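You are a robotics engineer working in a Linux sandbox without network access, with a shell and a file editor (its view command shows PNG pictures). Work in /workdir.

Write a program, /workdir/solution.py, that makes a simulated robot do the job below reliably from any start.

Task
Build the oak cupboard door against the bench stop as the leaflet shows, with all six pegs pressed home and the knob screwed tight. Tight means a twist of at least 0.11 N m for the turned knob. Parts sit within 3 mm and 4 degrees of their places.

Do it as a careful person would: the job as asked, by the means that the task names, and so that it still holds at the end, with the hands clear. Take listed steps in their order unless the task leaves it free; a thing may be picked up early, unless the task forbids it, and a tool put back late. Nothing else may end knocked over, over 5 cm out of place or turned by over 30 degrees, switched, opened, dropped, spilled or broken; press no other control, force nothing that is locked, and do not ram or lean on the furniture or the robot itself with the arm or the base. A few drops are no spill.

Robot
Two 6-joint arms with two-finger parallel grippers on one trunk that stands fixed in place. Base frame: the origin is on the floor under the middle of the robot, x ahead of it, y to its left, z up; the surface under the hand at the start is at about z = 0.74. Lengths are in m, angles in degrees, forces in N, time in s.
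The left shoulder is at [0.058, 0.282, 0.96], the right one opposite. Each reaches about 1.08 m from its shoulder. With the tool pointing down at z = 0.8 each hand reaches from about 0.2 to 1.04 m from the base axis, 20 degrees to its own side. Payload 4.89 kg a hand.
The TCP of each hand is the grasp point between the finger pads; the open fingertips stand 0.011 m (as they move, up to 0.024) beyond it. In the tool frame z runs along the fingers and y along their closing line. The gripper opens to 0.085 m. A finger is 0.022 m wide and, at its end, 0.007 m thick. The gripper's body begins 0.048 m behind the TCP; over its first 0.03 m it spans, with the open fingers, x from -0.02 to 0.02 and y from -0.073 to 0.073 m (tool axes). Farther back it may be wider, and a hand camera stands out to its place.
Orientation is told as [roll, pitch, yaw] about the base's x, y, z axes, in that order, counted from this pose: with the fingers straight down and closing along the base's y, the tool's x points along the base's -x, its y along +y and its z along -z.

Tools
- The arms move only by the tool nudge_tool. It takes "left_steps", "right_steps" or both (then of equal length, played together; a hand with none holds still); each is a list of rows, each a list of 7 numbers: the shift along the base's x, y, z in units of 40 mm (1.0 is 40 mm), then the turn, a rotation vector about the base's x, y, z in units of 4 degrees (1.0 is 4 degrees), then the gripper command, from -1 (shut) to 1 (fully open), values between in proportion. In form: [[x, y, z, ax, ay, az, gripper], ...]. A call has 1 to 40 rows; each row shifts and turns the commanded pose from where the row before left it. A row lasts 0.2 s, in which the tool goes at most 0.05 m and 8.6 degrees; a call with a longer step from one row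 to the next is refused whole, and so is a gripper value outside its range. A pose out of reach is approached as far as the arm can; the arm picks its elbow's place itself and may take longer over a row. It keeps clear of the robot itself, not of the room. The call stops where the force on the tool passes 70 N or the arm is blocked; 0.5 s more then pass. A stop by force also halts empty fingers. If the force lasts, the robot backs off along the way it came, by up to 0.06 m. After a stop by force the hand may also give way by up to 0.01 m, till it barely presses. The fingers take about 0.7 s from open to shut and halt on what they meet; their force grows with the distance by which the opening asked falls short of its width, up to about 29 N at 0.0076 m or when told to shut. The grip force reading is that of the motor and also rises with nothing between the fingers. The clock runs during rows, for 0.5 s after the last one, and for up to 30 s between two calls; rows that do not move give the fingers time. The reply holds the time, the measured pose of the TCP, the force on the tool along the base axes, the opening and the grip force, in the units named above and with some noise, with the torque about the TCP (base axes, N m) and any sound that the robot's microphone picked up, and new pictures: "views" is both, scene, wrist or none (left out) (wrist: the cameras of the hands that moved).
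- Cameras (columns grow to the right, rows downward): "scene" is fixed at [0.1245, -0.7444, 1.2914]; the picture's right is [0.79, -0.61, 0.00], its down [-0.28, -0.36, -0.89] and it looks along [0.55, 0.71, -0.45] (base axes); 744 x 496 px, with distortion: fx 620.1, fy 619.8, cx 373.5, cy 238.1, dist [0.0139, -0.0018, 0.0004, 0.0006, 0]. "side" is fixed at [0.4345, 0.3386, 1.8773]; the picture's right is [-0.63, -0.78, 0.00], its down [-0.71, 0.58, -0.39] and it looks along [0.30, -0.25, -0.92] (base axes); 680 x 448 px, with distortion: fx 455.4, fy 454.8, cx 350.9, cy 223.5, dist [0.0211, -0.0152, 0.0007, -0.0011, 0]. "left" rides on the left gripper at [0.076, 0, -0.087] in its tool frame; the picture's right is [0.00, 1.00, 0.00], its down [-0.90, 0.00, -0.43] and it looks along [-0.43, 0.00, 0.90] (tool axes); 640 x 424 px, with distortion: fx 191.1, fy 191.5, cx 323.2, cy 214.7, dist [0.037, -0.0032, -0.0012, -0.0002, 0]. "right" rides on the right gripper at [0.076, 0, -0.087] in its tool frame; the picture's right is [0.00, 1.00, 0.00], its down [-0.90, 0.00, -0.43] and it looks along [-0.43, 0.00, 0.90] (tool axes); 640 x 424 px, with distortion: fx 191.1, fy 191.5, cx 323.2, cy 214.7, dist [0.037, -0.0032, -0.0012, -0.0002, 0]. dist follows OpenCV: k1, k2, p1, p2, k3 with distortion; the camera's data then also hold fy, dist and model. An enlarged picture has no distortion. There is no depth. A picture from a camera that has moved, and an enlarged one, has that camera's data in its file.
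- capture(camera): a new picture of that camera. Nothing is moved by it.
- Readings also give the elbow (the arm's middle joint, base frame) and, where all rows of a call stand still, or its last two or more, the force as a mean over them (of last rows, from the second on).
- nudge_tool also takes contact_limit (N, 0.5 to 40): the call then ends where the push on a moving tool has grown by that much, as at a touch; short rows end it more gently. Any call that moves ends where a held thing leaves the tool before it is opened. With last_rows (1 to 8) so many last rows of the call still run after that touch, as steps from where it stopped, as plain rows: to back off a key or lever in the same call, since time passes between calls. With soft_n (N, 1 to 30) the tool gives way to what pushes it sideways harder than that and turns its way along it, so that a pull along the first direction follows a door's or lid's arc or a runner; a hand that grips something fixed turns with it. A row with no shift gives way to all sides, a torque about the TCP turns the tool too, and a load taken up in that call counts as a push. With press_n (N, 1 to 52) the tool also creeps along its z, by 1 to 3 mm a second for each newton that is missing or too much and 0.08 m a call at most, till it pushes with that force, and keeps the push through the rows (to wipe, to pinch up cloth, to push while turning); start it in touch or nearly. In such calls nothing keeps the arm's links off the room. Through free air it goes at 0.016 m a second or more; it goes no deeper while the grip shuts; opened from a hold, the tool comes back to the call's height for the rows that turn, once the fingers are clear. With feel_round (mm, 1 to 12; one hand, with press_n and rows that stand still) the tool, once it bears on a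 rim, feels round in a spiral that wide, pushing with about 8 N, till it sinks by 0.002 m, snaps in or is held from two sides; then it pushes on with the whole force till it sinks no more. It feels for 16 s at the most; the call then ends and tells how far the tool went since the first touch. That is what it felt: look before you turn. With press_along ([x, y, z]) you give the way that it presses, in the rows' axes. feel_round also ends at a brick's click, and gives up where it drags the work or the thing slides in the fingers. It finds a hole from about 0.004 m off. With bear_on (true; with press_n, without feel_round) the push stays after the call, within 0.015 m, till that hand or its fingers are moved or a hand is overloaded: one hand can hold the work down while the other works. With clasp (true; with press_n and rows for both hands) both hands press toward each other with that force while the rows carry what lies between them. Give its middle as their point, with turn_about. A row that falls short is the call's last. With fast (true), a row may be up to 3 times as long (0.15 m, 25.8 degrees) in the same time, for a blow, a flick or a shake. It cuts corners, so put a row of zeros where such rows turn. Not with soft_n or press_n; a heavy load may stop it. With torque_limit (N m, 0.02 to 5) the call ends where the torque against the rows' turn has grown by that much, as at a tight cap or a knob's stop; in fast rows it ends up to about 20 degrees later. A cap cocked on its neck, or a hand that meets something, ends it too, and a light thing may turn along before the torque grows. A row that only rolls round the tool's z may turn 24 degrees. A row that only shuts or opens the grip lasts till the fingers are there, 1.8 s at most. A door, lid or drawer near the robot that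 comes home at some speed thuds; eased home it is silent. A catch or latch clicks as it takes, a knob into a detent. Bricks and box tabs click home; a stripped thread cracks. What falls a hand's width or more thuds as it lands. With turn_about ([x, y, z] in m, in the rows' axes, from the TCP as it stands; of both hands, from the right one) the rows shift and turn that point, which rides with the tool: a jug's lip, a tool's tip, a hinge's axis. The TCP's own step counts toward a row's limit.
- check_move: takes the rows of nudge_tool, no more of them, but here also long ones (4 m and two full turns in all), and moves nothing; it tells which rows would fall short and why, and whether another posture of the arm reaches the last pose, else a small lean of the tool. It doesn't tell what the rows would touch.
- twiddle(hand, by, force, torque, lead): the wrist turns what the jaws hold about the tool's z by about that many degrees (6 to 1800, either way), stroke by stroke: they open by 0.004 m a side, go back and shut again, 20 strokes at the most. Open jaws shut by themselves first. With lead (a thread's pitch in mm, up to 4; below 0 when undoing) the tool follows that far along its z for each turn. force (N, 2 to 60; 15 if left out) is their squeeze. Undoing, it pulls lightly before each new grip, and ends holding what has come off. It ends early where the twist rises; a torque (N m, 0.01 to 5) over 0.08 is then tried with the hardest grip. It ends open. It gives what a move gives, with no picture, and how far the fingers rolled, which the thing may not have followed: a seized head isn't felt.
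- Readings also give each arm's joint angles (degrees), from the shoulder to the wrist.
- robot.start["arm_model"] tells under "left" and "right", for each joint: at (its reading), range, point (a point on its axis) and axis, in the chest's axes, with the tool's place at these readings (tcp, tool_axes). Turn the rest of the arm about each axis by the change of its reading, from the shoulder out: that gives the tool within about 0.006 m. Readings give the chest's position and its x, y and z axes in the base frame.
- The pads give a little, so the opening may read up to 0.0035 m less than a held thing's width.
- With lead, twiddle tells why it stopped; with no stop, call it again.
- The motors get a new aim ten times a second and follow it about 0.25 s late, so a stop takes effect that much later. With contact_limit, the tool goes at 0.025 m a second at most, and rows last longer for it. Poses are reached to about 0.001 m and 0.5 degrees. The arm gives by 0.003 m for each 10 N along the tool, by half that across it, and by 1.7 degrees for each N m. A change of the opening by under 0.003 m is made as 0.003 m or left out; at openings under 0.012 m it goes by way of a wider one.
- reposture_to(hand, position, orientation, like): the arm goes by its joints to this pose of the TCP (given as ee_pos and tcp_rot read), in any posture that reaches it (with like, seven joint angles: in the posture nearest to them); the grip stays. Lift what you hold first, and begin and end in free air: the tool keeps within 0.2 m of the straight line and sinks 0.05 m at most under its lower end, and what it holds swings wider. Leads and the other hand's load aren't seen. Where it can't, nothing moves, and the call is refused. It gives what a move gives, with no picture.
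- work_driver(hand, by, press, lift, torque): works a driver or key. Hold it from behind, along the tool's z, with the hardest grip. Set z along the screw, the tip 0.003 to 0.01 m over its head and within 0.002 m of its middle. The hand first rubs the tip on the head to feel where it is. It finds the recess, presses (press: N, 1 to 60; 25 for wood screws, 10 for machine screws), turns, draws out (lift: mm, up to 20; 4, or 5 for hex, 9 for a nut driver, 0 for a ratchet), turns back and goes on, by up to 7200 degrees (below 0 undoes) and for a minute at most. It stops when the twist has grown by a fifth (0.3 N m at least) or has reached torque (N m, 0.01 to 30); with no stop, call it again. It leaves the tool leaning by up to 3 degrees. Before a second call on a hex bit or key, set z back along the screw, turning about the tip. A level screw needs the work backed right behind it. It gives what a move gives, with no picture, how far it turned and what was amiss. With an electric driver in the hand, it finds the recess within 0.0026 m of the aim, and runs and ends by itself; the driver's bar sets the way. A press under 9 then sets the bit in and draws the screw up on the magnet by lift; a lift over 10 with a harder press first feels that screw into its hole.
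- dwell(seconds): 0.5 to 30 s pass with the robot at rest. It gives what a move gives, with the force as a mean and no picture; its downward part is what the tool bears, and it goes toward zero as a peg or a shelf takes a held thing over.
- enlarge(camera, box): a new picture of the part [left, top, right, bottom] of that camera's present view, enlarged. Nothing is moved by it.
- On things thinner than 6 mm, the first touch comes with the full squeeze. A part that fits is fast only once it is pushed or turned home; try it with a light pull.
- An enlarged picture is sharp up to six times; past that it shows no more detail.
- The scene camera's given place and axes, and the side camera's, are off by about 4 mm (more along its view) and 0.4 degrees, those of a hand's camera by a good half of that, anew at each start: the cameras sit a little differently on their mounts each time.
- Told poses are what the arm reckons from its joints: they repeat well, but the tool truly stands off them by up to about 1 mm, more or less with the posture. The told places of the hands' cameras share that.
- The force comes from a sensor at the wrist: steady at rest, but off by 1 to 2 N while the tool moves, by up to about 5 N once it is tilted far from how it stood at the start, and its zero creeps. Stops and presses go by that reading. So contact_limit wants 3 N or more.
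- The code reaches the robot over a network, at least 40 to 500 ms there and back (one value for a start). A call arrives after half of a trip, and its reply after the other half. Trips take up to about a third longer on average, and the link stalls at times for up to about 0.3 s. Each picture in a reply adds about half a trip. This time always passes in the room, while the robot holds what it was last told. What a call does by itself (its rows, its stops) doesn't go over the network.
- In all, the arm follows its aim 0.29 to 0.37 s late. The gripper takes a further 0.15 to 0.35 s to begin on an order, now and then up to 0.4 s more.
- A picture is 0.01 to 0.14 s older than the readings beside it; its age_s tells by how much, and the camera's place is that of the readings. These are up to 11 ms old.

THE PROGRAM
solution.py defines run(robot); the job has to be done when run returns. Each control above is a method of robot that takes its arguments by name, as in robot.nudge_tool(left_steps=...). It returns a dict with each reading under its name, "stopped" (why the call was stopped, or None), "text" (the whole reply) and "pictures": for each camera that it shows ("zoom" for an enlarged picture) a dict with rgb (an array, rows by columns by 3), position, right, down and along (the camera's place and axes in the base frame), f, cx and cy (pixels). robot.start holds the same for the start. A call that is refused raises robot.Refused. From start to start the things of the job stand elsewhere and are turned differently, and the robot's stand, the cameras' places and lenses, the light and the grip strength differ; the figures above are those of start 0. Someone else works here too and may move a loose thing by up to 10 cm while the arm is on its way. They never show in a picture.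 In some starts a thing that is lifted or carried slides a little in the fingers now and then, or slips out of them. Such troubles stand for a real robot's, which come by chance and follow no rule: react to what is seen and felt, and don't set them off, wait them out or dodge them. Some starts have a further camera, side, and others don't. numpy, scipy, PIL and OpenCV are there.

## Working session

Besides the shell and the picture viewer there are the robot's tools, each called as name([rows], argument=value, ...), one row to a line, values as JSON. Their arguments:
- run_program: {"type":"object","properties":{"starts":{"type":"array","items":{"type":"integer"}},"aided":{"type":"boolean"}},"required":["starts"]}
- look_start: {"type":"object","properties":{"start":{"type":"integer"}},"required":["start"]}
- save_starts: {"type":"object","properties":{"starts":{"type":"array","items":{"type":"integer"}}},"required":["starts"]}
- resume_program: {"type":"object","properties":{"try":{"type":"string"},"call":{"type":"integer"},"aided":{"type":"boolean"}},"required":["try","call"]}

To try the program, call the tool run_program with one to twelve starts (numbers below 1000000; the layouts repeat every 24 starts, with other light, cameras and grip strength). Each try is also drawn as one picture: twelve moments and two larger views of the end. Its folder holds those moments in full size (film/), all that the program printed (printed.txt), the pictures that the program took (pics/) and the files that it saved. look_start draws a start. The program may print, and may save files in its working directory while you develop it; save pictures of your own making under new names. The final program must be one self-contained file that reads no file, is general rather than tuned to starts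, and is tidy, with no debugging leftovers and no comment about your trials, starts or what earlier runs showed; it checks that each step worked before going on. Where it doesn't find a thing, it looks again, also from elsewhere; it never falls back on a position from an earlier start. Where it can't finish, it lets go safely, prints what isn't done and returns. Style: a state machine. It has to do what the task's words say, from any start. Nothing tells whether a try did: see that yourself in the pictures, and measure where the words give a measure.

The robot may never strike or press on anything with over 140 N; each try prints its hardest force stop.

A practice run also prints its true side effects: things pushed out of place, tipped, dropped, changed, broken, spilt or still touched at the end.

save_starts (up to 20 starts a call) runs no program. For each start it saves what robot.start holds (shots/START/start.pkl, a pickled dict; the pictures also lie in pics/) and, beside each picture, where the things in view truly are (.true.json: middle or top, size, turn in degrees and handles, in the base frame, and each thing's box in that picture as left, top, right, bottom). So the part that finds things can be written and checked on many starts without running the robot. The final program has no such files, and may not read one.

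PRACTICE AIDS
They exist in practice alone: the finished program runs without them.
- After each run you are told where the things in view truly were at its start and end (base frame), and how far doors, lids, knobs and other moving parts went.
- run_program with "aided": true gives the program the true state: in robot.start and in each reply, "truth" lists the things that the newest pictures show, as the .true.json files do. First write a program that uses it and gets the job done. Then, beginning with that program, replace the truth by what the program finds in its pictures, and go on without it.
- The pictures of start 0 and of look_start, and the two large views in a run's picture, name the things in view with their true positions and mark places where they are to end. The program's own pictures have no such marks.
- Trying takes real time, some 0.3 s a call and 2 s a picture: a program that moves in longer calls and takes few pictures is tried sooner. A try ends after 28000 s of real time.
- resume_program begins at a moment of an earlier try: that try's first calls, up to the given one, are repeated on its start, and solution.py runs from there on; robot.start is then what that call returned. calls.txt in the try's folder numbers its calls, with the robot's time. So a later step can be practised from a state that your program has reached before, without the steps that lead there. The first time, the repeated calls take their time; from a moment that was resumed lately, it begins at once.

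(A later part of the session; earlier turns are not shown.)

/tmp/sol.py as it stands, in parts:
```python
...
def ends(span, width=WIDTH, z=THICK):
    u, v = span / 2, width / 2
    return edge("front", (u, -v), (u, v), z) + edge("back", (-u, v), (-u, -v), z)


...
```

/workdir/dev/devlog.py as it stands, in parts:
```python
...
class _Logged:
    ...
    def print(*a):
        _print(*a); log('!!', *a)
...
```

run_program(starts=[500040,500041,500042,500043,500044,500045,500046,500047,500048,500049,500050,500051])

```text
start 500040: the program ran to its end; ended at 1173 s after 424 calls; force stops 0; side effects: none; picture: runs/042_start500040/film.png
truly, at the start (base frame, m): closing stile middle [0.544, 0.102, 0.755], turned 91.0 degrees; end rail middle [0.676, 0.403, 0.75], turned -6.0 degrees; middle rail middle [0.686, 0.007, 0.75], turned -59.0 degrees; end rail middle [0.897, 0.421, 0.75], turned 10.0 degrees; tongued board middle [0.57, -0.21, 0.75], turned 174.0 degrees; tongued board middle [0.566, -0.334, 0.75], turned -141.0 degrees; tongued board middle [0.658, -0.135, 0.75], turned 87.0 degrees; tongued board middle [0.685, -0.285, 0.75], turned -110.0 degrees; tongued board middle [0.73, -0.157, 0.75], turned -87.0 degrees; tongued board middle [0.883, -0.37, 0.75], turned -29.0 degrees; joint peg middle [0.745, 0.424, 0.747], turned 65.0 degrees; joint peg middle [0.853, 0.239, 0.747], turned -71.0 degrees; joint peg middle [0.779, 0.295, 0.762], turned -90.0 degrees; joint peg middle [0.821, 0.385, 0.762], turned -90.0 degrees; joint peg middle [0.821, 0.34, 0.762], turned -90.0 degrees; joint peg middle [0.915, 0.289, 0.747], turned 35.0 degrees
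truly, at the end (base frame, m): closing stile middle [0.669, 0.05, 0.755], turned 90.0 degrees; end rail middle [0.75, 0.175, 0.75], turned -90.0 degrees; middle rail middle [0.75, 0.05, 0.75], turned -90.0 degrees; end rail middle [0.75, -0.075, 0.75], turned 90.0 degrees; tongued board middle [0.791, -0.012, 0.75], turned 90.0 degrees; tongued board middle [0.711, -0.012, 0.75], turned 90.0 degrees; tongued board middle [0.75, 0.113, 0.75], turned 90.0 degrees; tongued board middle [0.751, -0.012, 0.75], turned -90.0 degrees; tongued board middle [0.79, 0.113, 0.75], turned -90.0 degrees; tongued board middle [0.71, 0.113, 0.75], turned -90.0 degrees; joint peg middle [0.674, -0.075, 0.76], turned 60.0 degrees; joint peg middle [0.674, 0.175, 0.76], turned -60.0 degrees; joint peg middle [0.826, 0.051, 0.76], turned -90.0 degrees; joint peg middle [0.674, 0.05, 0.76], turned -90.0 degrees; joint peg middle [0.826, 0.176, 0.76], turned -90.0 degrees; joint peg middle [0.826, -0.074, 0.76], turned 79.0 degrees
The door is built.

start 500041: the program ran to its end; ended at 1076 s after 428 calls; force stops 0; side effects: none; picture: runs/042_start500041/film.png
truly, at the start (base frame, m): closing stile middle [0.695, -0.008, 0.755], turned -163.0 degrees; end rail middle [0.753, 0.114, 0.75], turned -88.0 degrees; middle rail middle [0.673, 0.242, 0.75], turned -92.0 degrees; end rail middle [0.648, 0.363, 0.75], turned 69.0 degrees; tongued board middle [0.629, -0.145, 0.75], turned 105.0 degrees; tongued board middle [0.616, -0.392, 0.75], turned 31.0 degrees; tongued board middle [0.722, -0.241, 0.75], turned -94.0 degrees; tongued board middle [0.723, -0.407, 0.75], turned 95.0 degrees; tongued board middle [0.805, -0.278, 0.75], turned 104.0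 degrees; tongued board middle [0.885, -0.427, 0.75], turned 130.0 degrees; joint peg middle [0.828, 0.394, 0.747], turned 91.0 degrees; joint peg middle [0.829, 0.29, 0.762], turned -90.0 degrees; joint peg middle [0.838, 0.174, 0.747], turned 171.0 degrees; joint peg middle [0.964, 0.387, 0.747], turned -51.0 degrees; joint peg middle [0.993, 0.309, 0.747], turned -55.0 degrees; joint peg middle [0.871, 0.245, 0.762], turned -90.0 degrees
truly, at the end (base frame, m): closing stile middle [0.719, 0.001, 0.755], turned 90.0 degrees; end rail middle [0.8, 0.126, 0.75], turned -90.0 degrees; middle rail middle [0.8, 0.001, 0.75], turned -90.0 degrees; end rail middle [0.8, -0.124, 0.75], turned 90.0 degrees; tongued board middle [0.84, -0.062, 0.75], turned 90.0 degrees; tongued board middle [0.76, -0.062, 0.75], turned -90.0 degrees; tongued board middle [0.84, 0.063, 0.75], turned -90.0 degrees; tongued board middle [0.8, 0.063, 0.75], turned 90.0 degrees; tongued board middle [0.8, -0.062, 0.75], turned 90.0 degrees; tongued board middle [0.76, 0.063, 0.75], turned 90.0 degrees; joint peg middle [0.724, 0.126, 0.76], turned 78.0 degrees; joint peg middle [0.876, 0.126, 0.76], turned -90.0 degrees; joint peg middle [0.724, -0.124, 0.76], turned 164.0 degrees; joint peg middle [0.724, 0.001, 0.76], turned 43.0 degrees; joint peg middle [0.876, -0.124, 0.76], turned 102.0 degrees; joint peg middle [0.876, 0.001, 0.76], turned -50.0 degrees
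The door is built.

start 500042: the program ran to its end; ended at 1043 s after 479 calls; force stops 0; side effects: none; picture: runs/042_start500042/film.png
truly, at the start (base frame, m): closing stile middle [0.454, 0.017, 0.755], turned -95.0 degrees; end rail middle [0.543, 0.304, 0.75], turned -96.0 degrees; middle rail middle [0.595, 0.093, 0.75], turned -79.0 degrees; end rail middle [0.487, 0.462, 0.75], turned 28.0 degrees; tongued board middle [0.442, -0.246, 0.75], turned -87.0 degrees; tongued board middle [0.478, -0.384, 0.75], turned -111.0 degrees; tongued board middle [0.607, -0.111, 0.75], turned -89.0 degrees; tongued board middle [0.582, -0.397, 0.75], turned -131.0 degrees; tongued board middle [0.66, -0.254, 0.75], turned -5.0 degrees; tongued board middle [0.751, -0.417, 0.75], turned -66.0 degrees; joint peg middle [0.629, 0.242, 0.747], turned -4.0 degrees; joint peg middle [0.679, 0.29, 0.762], turned -90.0 degrees; joint peg middle [0.783, 0.164, 0.747], turned 115.0 degrees; joint peg middle [0.839, 0.323, 0.747], turned 53.0 degrees; joint peg middle [0.956, 0.234, 0.747], turned -33.0 degrees; joint peg middle [0.639, 0.16, 0.747], turned -170.0 degrees
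truly, at the end (base frame, m): closing stile middle [0.569, -0.001, 0.755], turned 90.0 degrees; end rail middle [0.65, 0.124, 0.75], turned -90.0 degrees; middle rail middle [0.65, -0.001, 0.75], turned -90.0 degrees; end rail middle [0.65, -0.126, 0.75], turned 90.0 degrees; tongued board middle [0.69, 0.061, 0.75], turned -90.0 degrees; tongued board middle [0.65, 0.062, 0.75], turned -90.0 degrees; tongued board middle [0.691, -0.064, 0.75], turned -90.0 degrees; tongued board middle [0.611, -0.063, 0.75], turned -90.0 degrees; tongued board middle [0.651, -0.063, 0.75], turned -90.0 degrees; tongued board middle [0.61, 0.062, 0.75], turned -90.0 degrees; joint peg middle [0.726, 0.124, 0.76], turned 44.0 degrees; joint peg middle [0.726, -0.001, 0.76], turned -89.0 degrees; joint peg middle [0.574, -0.126, 0.76], turned 59.0 degrees; joint peg middle [0.574, -0.001, 0.76], turned 60.0 degrees; joint peg middle [0.574, 0.124, 0.76], turned -65.0 degrees; joint peg middle [0.726, -0.126, 0.76], turned 161.0 degrees
calibrating the cameras: the left camera could not be calibrated
The door is built.

start 500043: the program ran to its end; ended at 1135 s after 434 calls; force stops 0; side effects: none; picture: runs/042_start500043/film.png
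truly, at the start (base frame, m): closing stile middle [0.597, -0.047, 0.755], turned 88.0 degrees; end rail middle [0.738, 0.209, 0.75], turned 10.0 degrees; middle rail middle [0.76, -0.097, 0.75], turned -144.0 degrees; end rail middle [0.708, 0.402, 0.75], turned -66.0 degrees; tongued board middle [0.62, -0.334, 0.75], turned -123.0 degrees; tongued board middle [0.644, -0.556, 0.75], turned 81.0 degrees; tongued board middle [0.71, -0.267, 0.75], turned -90.0 degrees; tongued board middle [0.728, -0.523, 0.75], turned -71.0 degrees; tongued board middle [0.833, -0.298, 0.75], turned 144.0 degrees; tongued board middle [0.901, -0.472, 0.75], turned 79.0 degrees; joint peg middle [0.829, 0.285, 0.762], turned -90.0 degrees; joint peg middle [0.829, 0.24, 0.762], turned -90.0 degrees; joint peg middle [0.676, 0.119, 0.747], turned -53.0 degrees; joint peg middle [0.88, 0.349, 0.747], turned 178.0 degrees; joint peg middle [0.934, 0.224, 0.747], turned 52.0 degrees; joint peg middle [0.761, 0.019, 0.747], turned -153.0 degrees
truly, at the end (base frame, m): closing stile middle [0.719, -0.049, 0.755], turned 90.0 degrees; end rail middle [0.8, -0.174, 0.75], turned 90.0 degrees; middle rail middle [0.8, -0.049, 0.75], turned -90.0 degrees; end rail middle [0.8, 0.076, 0.75], turned -90.0 degrees; tongued board middle [0.8, -0.112, 0.75], turned -90.0 degrees; tongued board middle [0.76, 0.014, 0.75], turned 90.0 degrees; tongued board middle [0.84, -0.112, 0.75], turned -90.0 degrees; tongued board middle [0.76, -0.111, 0.75], turned -90.0 degrees; tongued board middle [0.84, 0.013, 0.75], turned 90.0 degrees; tongued board middle [0.8, 0.013, 0.75], turned 90.0 degrees; joint peg middle [0.724, -0.049, 0.76], turned -90.0 degrees; joint peg middle [0.876, 0.076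, 0.76], turned -89.0 degrees; joint peg middle [0.876, -0.174, 0.76], turned -162.0 degrees; joint peg middle [0.724, -0.174, 0.76], turned 64.0 degrees; joint peg middle [0.724, 0.076, 0.76], turned 62.0 degrees; joint peg middle [0.876, -0.049, 0.76], turned 150.0 degrees
The door is built.

start 500044: the program ran to its end; ended at 1164 s after 502 calls; force stops 0; side effects: none; picture: runs/042_start500044/film.png
truly, at the start (base frame, m): closing stile middle [0.62, 0.046, 0.755], turned 91.0 degrees; end rail middle [0.603, 0.466, 0.75], turned -11.0 degrees; middle rail middle [0.746, 0.022, 0.75], turned 44.0 degrees; end rail middle [0.806, 0.535, 0.75], turned -5.0 degrees; tongued board middle [0.615, -0.232, 0.75], turned 130.0 degrees; tongued board middle [0.663, -0.493, 0.75], turned 95.0 degrees; tongued board middle [0.718, -0.208, 0.75], turned -84.0 degrees; tongued board middle [0.678, -0.362, 0.75], turned 60.0 degrees; tongued board middle [0.858, -0.172, 0.75], turned -81.0 degrees; tongued board middle [0.805, -0.302, 0.75], turned 99.0 degrees; joint peg middle [0.829, 0.385, 0.762], turned -90.0 degrees; joint peg middle [0.757, 0.328, 0.747], turned -134.0 degrees; joint peg middle [0.693, 0.177, 0.747], turned -171.0 degrees; joint peg middle [1.069, 0.286, 0.747], turned 116.0 degrees; joint peg middle [1.012, 0.318, 0.747], turned 112.0 degrees; joint peg middle [0.822, 0.135, 0.747], turned 120.0 degrees
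truly, at the end (base frame, m): closing stile middle [0.719, 0.049, 0.755], turned 90.0 degrees; end rail middle [0.8, -0.076, 0.75], turned 90.0 degrees; middle rail middle [0.8, 0.049, 0.75], turned -90.0 degrees; end rail middle [0.8, 0.174, 0.75], turned -90.0 degrees; tongued board middle [0.841, -0.013, 0.75], turned 90.0 degrees; tongued board middle [0.76, 0.111, 0.75], turned 90.0 degrees; tongued board middle [0.84, 0.112, 0.75], turned -90.0 degrees; tongued board middle [0.761, -0.014, 0.75], turned 90.0 degrees; tongued board middle [0.801, -0.014, 0.75], turned -90.0 degrees; tongued board middle [0.8, 0.111, 0.75], turned 90.0 degrees; joint peg middle [0.876, 0.05, 0.76], turned -68.0 degrees; joint peg middle [0.724, 0.049, 0.76], turned -143.0 degrees; joint peg middle [0.876, 0.175, 0.76], turned 179.0 degrees; joint peg middle [0.724, -0.076, 0.76], turned 50.0 degrees; joint peg middle [0.724, 0.174, 0.76], turned 117.0 degrees; joint peg middle [0.876, -0.075, 0.76], turned 156.0 degrees
the boards in their grooves: stopped in row 5 (right hand): the held thing left the tool; the commanded pose is now the measured one
The door is built.

start 500045: the program ran to its end; ended at 1050 s after 469 calls; force stops 0; side effects: none; picture: runs/042_start500045/film.png
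truly, at the start (base frame, m): closing stile middle [0.482, 0.089, 0.755], turned 91.0 degrees; end rail middle [0.639, 0.024, 0.75], turned 157.0 degrees; middle rail middle [0.572, 0.326, 0.75], turned -69.0 degrees; end rail middle [0.579, 0.504, 0.75], turned -36.0 degrees; tongued board middle [0.52, -0.195, 0.75], turned 86.0 degrees; tongued board middle [0.59, -0.493, 0.75], turned 79.0 degrees; tongued board middle [0.599, -0.183, 0.75], turned -70.0 degrees; tongued board middle [0.582, -0.327, 0.75], turned -83.0 degrees; tongued board middle [0.708, -0.242, 0.75], turned -84.0 degrees; tongued board middle [0.82, -0.372, 0.75], turned -30.0 degrees; joint peg middle [0.701, 0.443, 0.747], turned 23.0 degrees; joint peg middle [0.705, 0.325, 0.762], turned -99.0 degrees; joint peg middle [0.698, 0.28, 0.762], turned -99.0 degrees; joint peg middle [0.766, 0.43, 0.747], turned -128.0 degrees; joint peg middle [0.747, 0.318, 0.762], turned -99.0 degrees; joint peg middle [0.815, 0.296, 0.747], turned -170.0 degrees
truly, at the end (base frame, m): closing stile middle [0.619, 0.05, 0.755], turned 90.0 degrees; end rail middle [0.7, -0.075, 0.75], turned 90.0 degrees; middle rail middle [0.7, 0.05, 0.75], turned -90.0 degrees; end rail middle [0.7, 0.175, 0.75], turned -90.0 degrees; tongued board middle [0.739, -0.012, 0.75], turned 90.0 degrees; tongued board middle [0.66, 0.113, 0.75], turned 90.0 degrees; tongued board middle [0.74, 0.113, 0.75], turned -91.0 degrees; tongued board middle [0.7, 0.113, 0.75], turned -90.0 degrees; tongued board middle [0.699, -0.012, 0.75], turned -90.0 degrees; tongued board middle [0.659, -0.012, 0.75], turned -90.0 degrees; joint peg middle [0.624, 0.05, 0.76], turned 19.0 degrees; joint peg middle [0.776, 0.175, 0.76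], turned -99.0 degrees; joint peg middle [0.776, 0.05, 0.76], turned -99.0 degrees; joint peg middle [0.624, 0.175, 0.76], turned -121.0 degrees; joint peg middle [0.776, -0.075, 0.76], turned -99.0 degrees; joint peg middle [0.624, -0.075, 0.76], turned -83.0 degrees
the boards in their grooves: stopped in row 5 (right hand): the held thing left the tool; the commanded pose is now the measured one
the boards in their grooves: stopped in row 6 (right hand): the held thing left the tool; the commanded pose is now the measured one
The door is built.

start 500046: the program ran to its end; ended at 1184 s after 497 calls; force stops 0; side effects: none; picture: runs/042_start500046/film.png
truly, at the start (base frame, m): closing stile middle [0.496, 0.115, 0.755], turned 95.0 degrees; end rail middle [0.637, 0.584, 0.75], turned -88.0 degrees; middle rail middle [0.653, 0.116, 0.75], turned -42.0 degrees; end rail middle [0.577, 0.335, 0.75], turned 76.0 degrees; tongued board middle [0.473, -0.137, 0.75], turned -87.0 degrees; tongued board middle [0.605, -0.377, 0.75], turned 2.0 degrees; tongued board middle [0.598, -0.078, 0.75], turned 60.0 degrees; tongued board middle [0.567, -0.223, 0.75], turned 65.0 degrees; tongued board middle [0.764, -0.143, 0.75], turned -82.0 degrees; tongued board middle [0.791, -0.365, 0.75], turned -139.0 degrees; joint peg middle [0.729, 0.435, 0.762], turned -90.0 degrees; joint peg middle [0.689, 0.452, 0.747], turned -118.0 degrees; joint peg middle [0.729, 0.345, 0.762], turned -90.0 degrees; joint peg middle [0.858, 0.454, 0.747], turned 61.0 degrees; joint peg middle [0.823, 0.392, 0.747], turned -130.0 degrees; joint peg middle [0.935, 0.383, 0.747], turned -99.0 degrees
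truly, at the end (base frame, m): closing stile middle [0.619, 0.1, 0.755], turned 90.0 degrees; end rail middle [0.7, -0.025, 0.75], turned 90.0 degrees; middle rail middle [0.7, 0.101, 0.75], turned -90.0 degrees; end rail middle [0.7, 0.226, 0.75], turned -90.0 degrees; tongued board middle [0.7, 0.038, 0.75], turned -90.0 degrees; tongued board middle [0.66, 0.038, 0.75], turned -90.0 degrees; tongued board middle [0.74, 0.038, 0.75], turned 90.0 degrees; tongued board middle [0.7, 0.163, 0.75], turned 90.0 degrees; tongued board middle [0.74, 0.163, 0.75], turned -90.0 degrees; tongued board middle [0.66, 0.163, 0.75], turned -90.0 degrees; joint peg middle [0.776, -0.024, 0.76], turned -90.0 degrees; joint peg middle [0.624, -0.025, 0.76], turned -81.0 degrees; joint peg middle [0.776, 0.101, 0.76], turned -90.0 degrees; joint peg middle [0.776, 0.226, 0.76], turned 62.0 degrees; joint peg middle [0.624, 0.225, 0.76], turned -144.0 degrees; joint peg middle [0.624, 0.1, 0.76], turned -43.0 degrees
the rails in the hinge stile: the rail is not where it was
the rails in the hinge stile: stopped in row 5 (left hand): the held thing left the tool; the commanded pose is now the measured one
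The door is built.

start 500047: the program ran to its end; ended at 1224 s after 484 calls; force stops 0; side effects: none; picture: runs/042_start500047/film.png
truly, at the start (base frame, m): closing stile middle [0.492, 0.023, 0.755], turned 92.0 degrees; end rail middle [0.568, 0.341, 0.75], turned -86.0 degrees; middle rail middle [0.589, 0.256, 0.75], turned -94.0 degrees; end rail middle [0.661, 0.51, 0.75], turned -74.0 degrees; tongued board middle [0.514, -0.211, 0.75], turned -163.0 degrees; tongued board middle [0.549, -0.369, 0.75], turned -98.0 degrees; tongued board middle [0.718, 0.004, 0.75], turned -92.0 degrees; tongued board middle [0.626, -0.36, 0.75], turned -102.0 degrees; tongued board middle [0.667, -0.173, 0.75], turned 73.0 degrees; tongued board middle [0.721, -0.338, 0.75], turned -110.0 degrees; joint peg middle [0.687, 0.381, 0.747], turned -110.0 degrees; joint peg middle [0.729, 0.34, 0.762], turned -90.0 degrees; joint peg middle [0.625, 0.107, 0.747], turned 144.0 degrees; joint peg middle [0.786, 0.431, 0.747], turned 155.0 degrees; joint peg middle [0.942, 0.334, 0.747], turned 34.0 degrees; joint peg middle [0.826, 0.306, 0.747], turned -26.0 degrees
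truly, at the end (base frame, m): closing stile middle [0.619, 0.051, 0.755], turned 90.0 degrees; end rail middle [0.7, 0.176, 0.75], turned -90.0 degrees; middle rail middle [0.7, 0.051, 0.75], turned -90.0 degrees; end rail middle [0.7, -0.075, 0.75], turned 90.0 degrees; tongued board middle [0.74, -0.012, 0.75], turned 90.0 degrees; tongued board middle [0.7, 0.113, 0.75], turned -90.0 degrees; tongued board middle [0.74, 0.113, 0.75], turned 90.0 degrees; tongued board middle [0.66, 0.113, 0.75], turned -90.0 degrees; tongued board middle [0.7, -0.012, 0.75], turned 90.0 degrees; tongued board middle [0.66, -0.011, 0.75], turned -90.0 degrees; joint peg middle [0.624, 0.051, 0.76], turned -99.0 degrees; joint peg middle [0.776, 0.05, 0.76], turned -90.0 degrees; joint peg middle [0.776, -0.075, 0.76], turned 145.0 degrees; joint peg middle [0.624, -0.074, 0.76], turned 143.0 degrees; joint peg middle [0.624, 0.176, 0.76], turned 21.0 degrees; joint peg middle [0.776, 0.175, 0.76], turned -42.0 degrees
the rails in the hinge stile: the rail is not where it was
The door is built.

start 500048: the program ran to its end; ended at 1239 s after 531 calls; force stops 0; side effects: none; picture: runs/042_start500048/film.png
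truly, at the start (base frame, m): closing stile middle [0.565, 0.061, 0.755], turned -74.0 degrees; end rail middle [0.606, 0.306, 0.75], turned -109.0 degrees; middle rail middle [0.72, 0.056, 0.75], turned -42.0 degrees; end rail middle [0.64, 0.494, 0.75], turned 155.0 degrees; tongued board middle [0.583, -0.183, 0.75], turned -107.0 degrees; tongued board middle [0.571, -0.384, 0.75], turned -99.0 degrees; tongued board middle [0.678, -0.252, 0.75], turned -90.0 degrees; tongued board middle [0.684, -0.442, 0.75], turned 109.0 degrees; tongued board middle [0.756, -0.222, 0.75], turned -72.0 degrees; tongued board middle [0.819, -0.335, 0.75], turned -148.0 degrees; joint peg middle [0.794, 0.481, 0.747], turned -59.0 degrees; joint peg middle [0.709, 0.382, 0.747], turned -3.0 degrees; joint peg middle [0.779, 0.295, 0.762], turned -90.0 degrees; joint peg middle [0.915, 0.416, 0.747], turned -157.0 degrees; joint peg middle [0.86, 0.419, 0.747], turned 98.0 degrees; joint peg middle [0.75, 0.19, 0.747], turned 84.0 degrees
truly, at the end (base frame, m): closing stile middle [0.669, 0.05, 0.755], turned 90.0 degrees; end rail middle [0.75, -0.075, 0.75], turned 90.0 degrees; middle rail middle [0.75, 0.05, 0.75], turned -90.0 degrees; end rail middle [0.75, 0.175, 0.75], turned -90.0 degrees; tongued board middle [0.79, -0.013, 0.75], turned -90.0 degrees; tongued board middle [0.71, -0.012, 0.75], turned -90.0 degrees; tongued board middle [0.79, 0.112, 0.75], turned -90.0 degrees; tongued board middle [0.71, 0.113, 0.75], turned 90.0 degrees; tongued board middle [0.75, -0.012, 0.75], turned -90.0 degrees; tongued board middle [0.75, 0.113, 0.75], turned 90.0 degrees; joint peg middle [0.674, 0.05, 0.76], turned -80.0 degrees; joint peg middle [0.826, 0.175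, 0.76], turned 60.0 degrees; joint peg middle [0.826, 0.05, 0.76], turned -90.0 degrees; joint peg middle [0.674, -0.075, 0.76], turned -146.0 degrees; joint peg middle [0.674, 0.175, 0.76], turned 97.0 degrees; joint peg middle [0.826, -0.075, 0.76], turned 75.0 degrees
calibrating the cameras: the left camera could not be calibrated
the rails in the hinge stile: the rail is not home
the boards in their grooves: stopped in row 6 (right hand): the held thing left the tool; the commanded pose is now the measured one
The door is built.

start 500049: the program ran to its end; ended at 1347 s after 566 calls; force stops 0; side effects: none; picture: runs/042_start500049/film.png
truly, at the start (base frame, m): closing stile middle [0.741, -0.024, 0.755], turned 93.0 degrees; end rail middle [0.686, 0.267, 0.75], turned -145.0 degrees; middle rail middle [0.604, 0.065, 0.75], turned 20.0 degrees; end rail middle [0.731, 0.534, 0.75], turned 28.0 degrees; tongued board middle [0.614, -0.208, 0.75], turned 52.0 degrees; tongued board middle [0.675, -0.36, 0.75], turned 131.0 degrees; tongued board middle [0.718, -0.242, 0.75], turned -89.0 degrees; tongued board middle [0.872, -0.511, 0.75], turned 21.0 degrees; tongued board middle [0.833, -0.219, 0.75], turned 103.0 degrees; tongued board middle [0.949, -0.339, 0.75], turned 145.0 degrees; joint peg middle [0.952, 0.434, 0.747], turned -35.0 degrees; joint peg middle [0.933, 0.165, 0.747], turned -56.0 degrees; joint peg middle [0.828, 0.173, 0.747], turned 51.0 degrees; joint peg middle [0.84, 0.388, 0.747], turned -66.0 degrees; joint peg middle [1.07, 0.207, 0.747], turned -64.0 degrees; joint peg middle [0.908, 0.249, 0.747], turned -38.0 degrees
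truly, at the end (base frame, m): closing stile middle [0.719, -0.001, 0.755], turned 90.0 degrees; end rail middle [0.8, 0.124, 0.75], turned -90.0 degrees; middle rail middle [0.8, -0.001, 0.75], turned 90.0 degrees; end rail middle [0.8, -0.126, 0.75], turned 90.0 degrees; tongued board middle [0.84, -0.063, 0.75], turned 90.0 degrees; tongued board middle [0.8, 0.061, 0.75], turned 90.0 degrees; tongued board middle [0.84, 0.062, 0.75], turned -90.0 degrees; tongued board middle [0.76, 0.061, 0.75], turned -90.0 degrees; tongued board middle [0.8, -0.064, 0.75], turned 90.0 degrees; tongued board middle [0.76, -0.064, 0.75], turned 90.0 degrees; joint peg middle [0.876, 0.124, 0.76], turned 73.0 degrees; joint peg middle [0.724, -0.001, 0.76], turned -85.0 degrees; joint peg middle [0.876, -0.001, 0.76], turned 119.0 degrees; joint peg middle [0.876, -0.126, 0.76], turned 177.0 degrees; joint peg middle [0.724, 0.124, 0.76], turned -75.0 degrees; joint peg middle [0.724, -0.126, 0.76], turned -20.0 degrees
the rails in the hinge stile: the board is not where it was
the rails in the hinge stile: the rail is not home
the boards in their grooves: stopped in row 5 (right hand): the held thing left the tool; the commanded pose is now the measured one
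the boards in their grooves: stopped in row 8 (right hand): the held thing left the tool; the commanded pose is now the measured one
The door is built.

start 500050: the program ran to its end; ended at 1014 s after 414 calls; force stops 0; side effects: none; picture: runs/042_start500050/film.png
truly, at the start (base frame, m): closing stile middle [0.52, 0.138, 0.755], turned -63.0 degrees; end rail middle [0.528, 0.346, 0.75], turned 91.0 degrees; middle rail middle [0.857, 0.351, 0.75], turned 22.0 degrees; end rail middle [0.486, 0.441, 0.75], turned -69.0 degrees; tongued board middle [0.498, -0.074, 0.75], turned -97.0 degrees; tongued board middle [0.483, -0.295, 0.75], turned -78.0 degrees; tongued board middle [0.57, -0.186, 0.75], turned -97.0 degrees; tongued board middle [0.576, -0.363, 0.75], turned -173.0 degrees; tongued board middle [0.624, -0.098, 0.75], turned -1.0 degrees; tongued board middle [0.781, -0.265, 0.75], turned -166.0 degrees; joint peg middle [0.726, 0.534, 0.747], turned -176.0 degrees; joint peg middle [0.64, 0.423, 0.747], turned -19.0 degrees; joint peg middle [0.678, 0.293, 0.762], turned -93.0 degrees; joint peg middle [0.739, 0.447, 0.747], turned -118.0 degrees; joint peg middle [0.723, 0.336, 0.762], turned -93.0 degrees; joint peg middle [0.72, 0.291, 0.762], turned -93.0 degrees
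truly, at the end (base frame, m): closing stile middle [0.569, 0.049, 0.755], turned 90.0 degrees; end rail middle [0.65, -0.076, 0.75], turned 90.0 degrees; middle rail middle [0.65, 0.049, 0.75], turned 90.0 degrees; end rail middle [0.65, 0.174, 0.75], turned -90.0 degrees; tongued board middle [0.691, -0.014, 0.75], turned -90.0 degrees; tongued board middle [0.651, 0.111, 0.75], turned -90.0 degrees; tongued board middle [0.651, -0.014, 0.75], turned -90.0 degrees; tongued board middle [0.611, 0.111, 0.75], turned 90.0 degrees; tongued board middle [0.691, 0.111, 0.75], turned -90.0 degrees; tongued board middle [0.611, -0.013, 0.75], turned 90.0 degrees; joint peg middle [0.574, -0.076, 0.76], turned 180.0 degrees; joint peg middle [0.574, 0.049, 0.76], turned -20.0 degrees; joint peg middle [0.726, -0.076, 0.76], turned -94.0 degrees; joint peg middle [0.574, 0.174, 0.76], turned -122.0 degrees; joint peg middle [0.726, 0.174, 0.76], turned -94.0 degrees; joint peg middle [0.726, 0.049, 0.76], turned -93.0 degrees
The door is built.

start 500051: the program ran to its end; ended at 1006 s after 451 calls; force stops 0; side effects: none; picture: runs/042_start500051/film.png
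truly, at the start (base frame, m): closing stile middle [0.454, -0.087, 0.755], turned 92.0 degrees; end rail middle [0.519, 0.19, 0.75], turned -98.0 degrees; middle rail middle [0.594, 0.007, 0.75], turned 27.0 degrees; end rail middle [0.638, 0.429, 0.75], turned 54.0 degrees; tongued board middle [0.487, -0.304, 0.75], turned 127.0 degrees; tongued board middle [0.493, -0.463, 0.75], turned -103.0 degrees; tongued board middle [0.637, -0.149, 0.75], turned -28.0 degrees; tongued board middle [0.582, -0.379, 0.75], turned -90.0 degrees; tongued board middle [0.686, -0.266, 0.75], turned -82.0 degrees; tongued board middle [0.671, -0.468, 0.75], turned -118.0 degrees; joint peg middle [0.665, 0.319, 0.762], turned -91.0 degrees; joint peg middle [0.664, 0.274, 0.762], turned -91.0 degrees; joint peg middle [0.81, 0.087, 0.747], turned 58.0 degrees; joint peg middle [0.783, 0.282, 0.747], turned 151.0 degrees; joint peg middle [0.893, 0.122, 0.747], turned -20.0 degrees; joint peg middle [0.763, 0.141, 0.747], turned -142.0 degrees
truly, at the end (base frame, m): closing stile middle [0.569, -0.051, 0.755], turned 90.0 degrees; end rail middle [0.65, 0.074, 0.75], turned -90.0 degrees; middle rail middle [0.65, -0.051, 0.75], turned 90.0 degrees; end rail middle [0.65, -0.176, 0.75], turned 90.0 degrees; tongued board middle [0.691, -0.114, 0.75], turned 90.0 degrees; tongued board middle [0.61, -0.114, 0.75], turned -90.0 degrees; tongued board middle [0.65, 0.011, 0.75], turned 90.0 degrees; tongued board middle [0.651, -0.114, 0.75], turned -90.0 degrees; tongued board middle [0.69, 0.011, 0.75], turned -90.0 degrees; tongued board middle [0.61, 0.011, 0.75], turned -90.0 degrees; joint peg middle [0.726, -0.176, 0.76], turned -90.0 degrees; joint peg middle [0.726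, -0.051, 0.76], turned -91.0 degrees; joint peg middle [0.574, 0.074, 0.76], turned 59.0 degrees; joint peg middle [0.574, -0.176, 0.76], turned 106.0 degrees; joint peg middle [0.574, -0.051, 0.76], turned 0.0 degrees; joint peg middle [0.726, 0.074, 0.76], turned -156.0 degrees
The door is built.
```

```bash
cd /workdir; md5sum solution.py; mkdir -p dev/v042; cp dev/[a-g]_*.py dev/v042/; cp solution.py dev/v042/solution_final.py; ls runs/042_start500040 runs/042_start500040/film; tail -25 runs/042_start500040/calls.txt | cut -c1-200; for r in runs/042_*; do echo $r $(grep -c twiddle $r/calls.txt); done
```

```text
7fd866c2f48d45303c98d283afc5f722  solution.py
runs/042_start500040:
calls.txt
film
film.png
pics
printed.txt
solution.py

runs/042_start500040/film:
00_0s.png
01_36s.png
02_84s.png
03_128s.png
04_193s.png
05_269s.png
06_375s.png
07_522s.png
08_721s.png
09_845s.png
10_1037s.png
11_1173s.png
400 962.1 s nudge_tool
401 963.8 s nudge_tool
402 969.1 s nudge_tool
403 971.3 s nudge_tool
404 972.1 s enlarge
405 973.6 s nudge_tool
406 1036.8 s twiddle
407 1040.2 s nudge_tool
408 1040.8 s enlarge
409 1044.0 s nudge_tool
410 1107.2 s twiddle
411 1109.9 s nudge_tool
412 1110.4 s enlarge
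413 1113.5 s nudge_tool
414 1148.6 s twiddle
415 1150.6 s nudge_tool
416 1153.2 s nudge_tool
417 1154.9 s nudge_tool
418 1157.8 s nudge_tool
419 1160.1 s nudge_tool
420 1162.0 s nudge_tool
421 1163.4 s nudge_tool
422 1166.4 s nudge_tool
423 1166.9 s enlarge
424 1172.3 s nudge_tool
runs/042_start500040 3
runs/042_start500041 3
runs/042_start500042 3
runs/042_start500043 3
runs/042_start500044 3
runs/042_start500045 3
runs/042_start500046 3
runs/042_start500047 3
runs/042_start500048 3
runs/042_start500049 3
runs/042_start500050 3
runs/042_start500051 3
```

```bash
cd /workdir; cat > /tmp/ends.py <<'EOF'
import sys,glob,cv2,numpy as np,os
tiles=[]
for r in sorted(glob.glob(f'/workdir/runs/{sys.argv[1]}_*')):
    f=sorted(glob.glob(r+'/film/11_*'))[-1]
    im=cv2.imread(f); h,w=im.shape[:2]
    t=cv2.resize(im,(500,int(500*h/w)),interpolation=cv2.INTER_AREA)
    cv2.putText(t,r.split('start')[-1],(4,16),0,0.55,(0,255,255),2); tiles.append(t)
H=max(t.shape[0] for t in tiles); tiles=[np.pad(t,((0,H-t.shape[0]),(0,0),(0,0))) for t in tiles]
tiles+=[np.zeros_like(tiles[0])]*(-len(tiles)%4)
cv2.imwrite('/tmp/ends.png',np.vstack([np.hstack(tiles[i:i+4]) for i in range(0,len(tiles),4)])); print(im.shape)
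EOF
python3 /tmp/ends.py 042; grep -n "def tighten" -A50 dev/f_skills.py
```

```text
(400, 640, 3)
432:    def tighten(self, knob):
433-        """Screws the knob on for some turns; tells whether it has become tight."""
434-        grips = [grip for grip in self.planner.grips(knob) if abs(grip.aim.tilt) < 1]
435-        if not grips:
436-            raise Trouble("no hand gets at the knob")
437-        hand = grips[0].hand
438-        self.reach(grips[0])
439-        reply = self.robot.twiddle(hand=hand.name, by=1800, force=15, torque=0.18, lead=1000 * THREAD_LEAD)
440-        stopped = hand.note(reply)
441-        hand.opening = hand.gap
442-        knob.pose = upright(knob.centre - THREAD_LEAD * reply.get("fingers rolled", 0) / 360 * UP)
443-        if stopped and "torque asked for" not in stopped:
444-            raise Trouble(stopped)
445-        return bool(stopped)
446-
447-    def check_knob_down(self, knob, seat):
448-        """Feels the knob's height, since a thread that binds halfway is hard to turn as well."""
449-        hand, home = self.touch_crown(knob, (*knob.centre[:2], seat[2] - knob.shape.crown))
450-        proud = hand.aim.point[2] - home.point[2]
451-        hand.move(home.raised(0.035), speed=0.1)
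452-        knob.pose = upright((*knob.centre[:2], seat[2] + proud))
453-        if proud > 0.0025:
454-            raise Trouble("the knob binds before it is down")
455-        knob.fitted = True
```

View /tmp/ends.png

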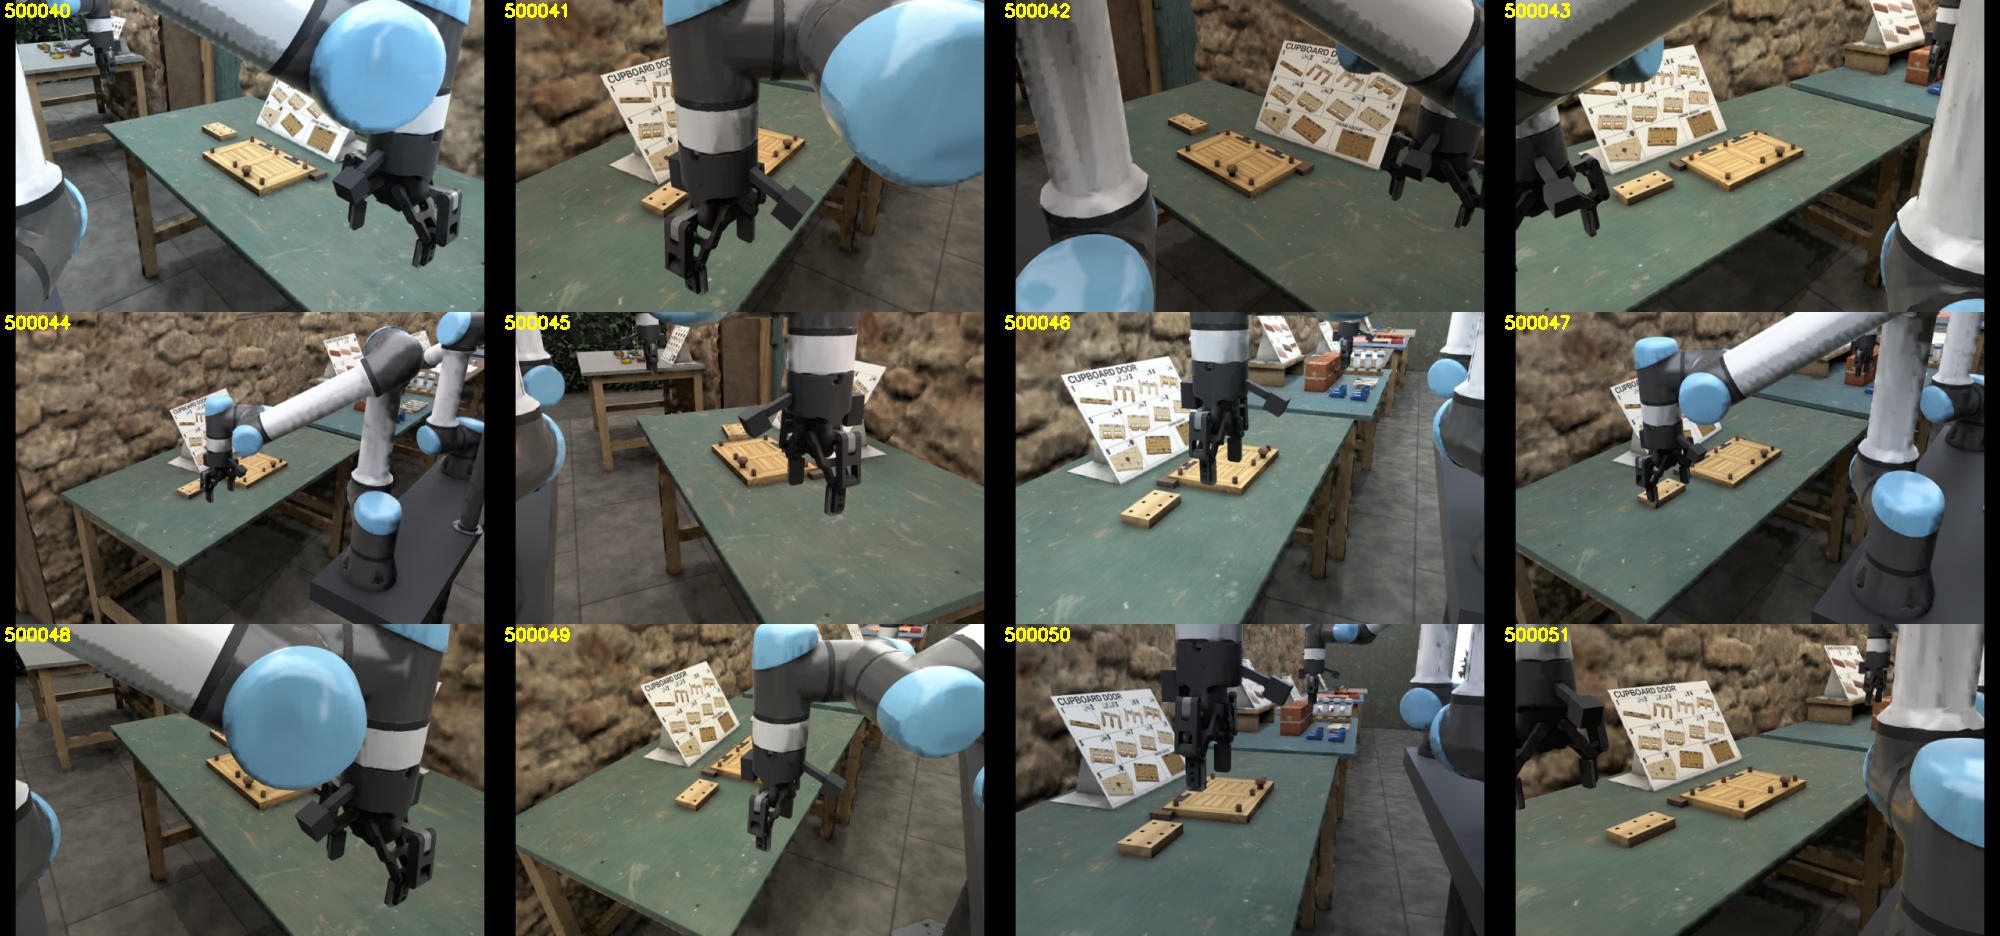

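```bash
cd /workdir; ls runs/042_start500040/pics | tail -4; ls runs/042_start500040/pics | wc -l; cat > /tmp/lasts.py <<'EOF'
import sys,glob,cv2,numpy as np,os
tiles=[]
for r in sorted(glob.glob(f'/workdir/runs/{sys.argv[1]}_*')):
    fs=sorted(f for f in glob.glob(r+'/pics/*') if f.endswith(('.png','.jpg')))
    im=cv2.imread(fs[-1]); h,w=im.shape[:2]
    t=cv2.resize(im,(480,int(480*h/w)),interpolation=cv2.INTER_AREA)
    cv2.putText(t,r.split('start')[-1]+' '+os.path.basename(fs[-1]),(4,16),0,0.55,(0,255,255),2); tiles.append(t)
H=max(t.shape[0] for t in tiles); tiles=[np.pad(t,((0,H-t.shape[0]),(0,0),(0,0))) for t in tiles]
tiles+=[np.zeros_like(tiles[0])]*(-len(tiles)%4)
cv2.imwrite('/tmp/lasts.png',np.vstack([np.hstack(tiles[i:i+4]) for i in range(0,len(tiles),4)])); print(im.shape)
EOF
python3 /tmp/lasts.py 042
```

```text
467_zoom.json
467_zoom.png
479_zoom.json
479_zoom.png
230
(422, 640, 3)
```

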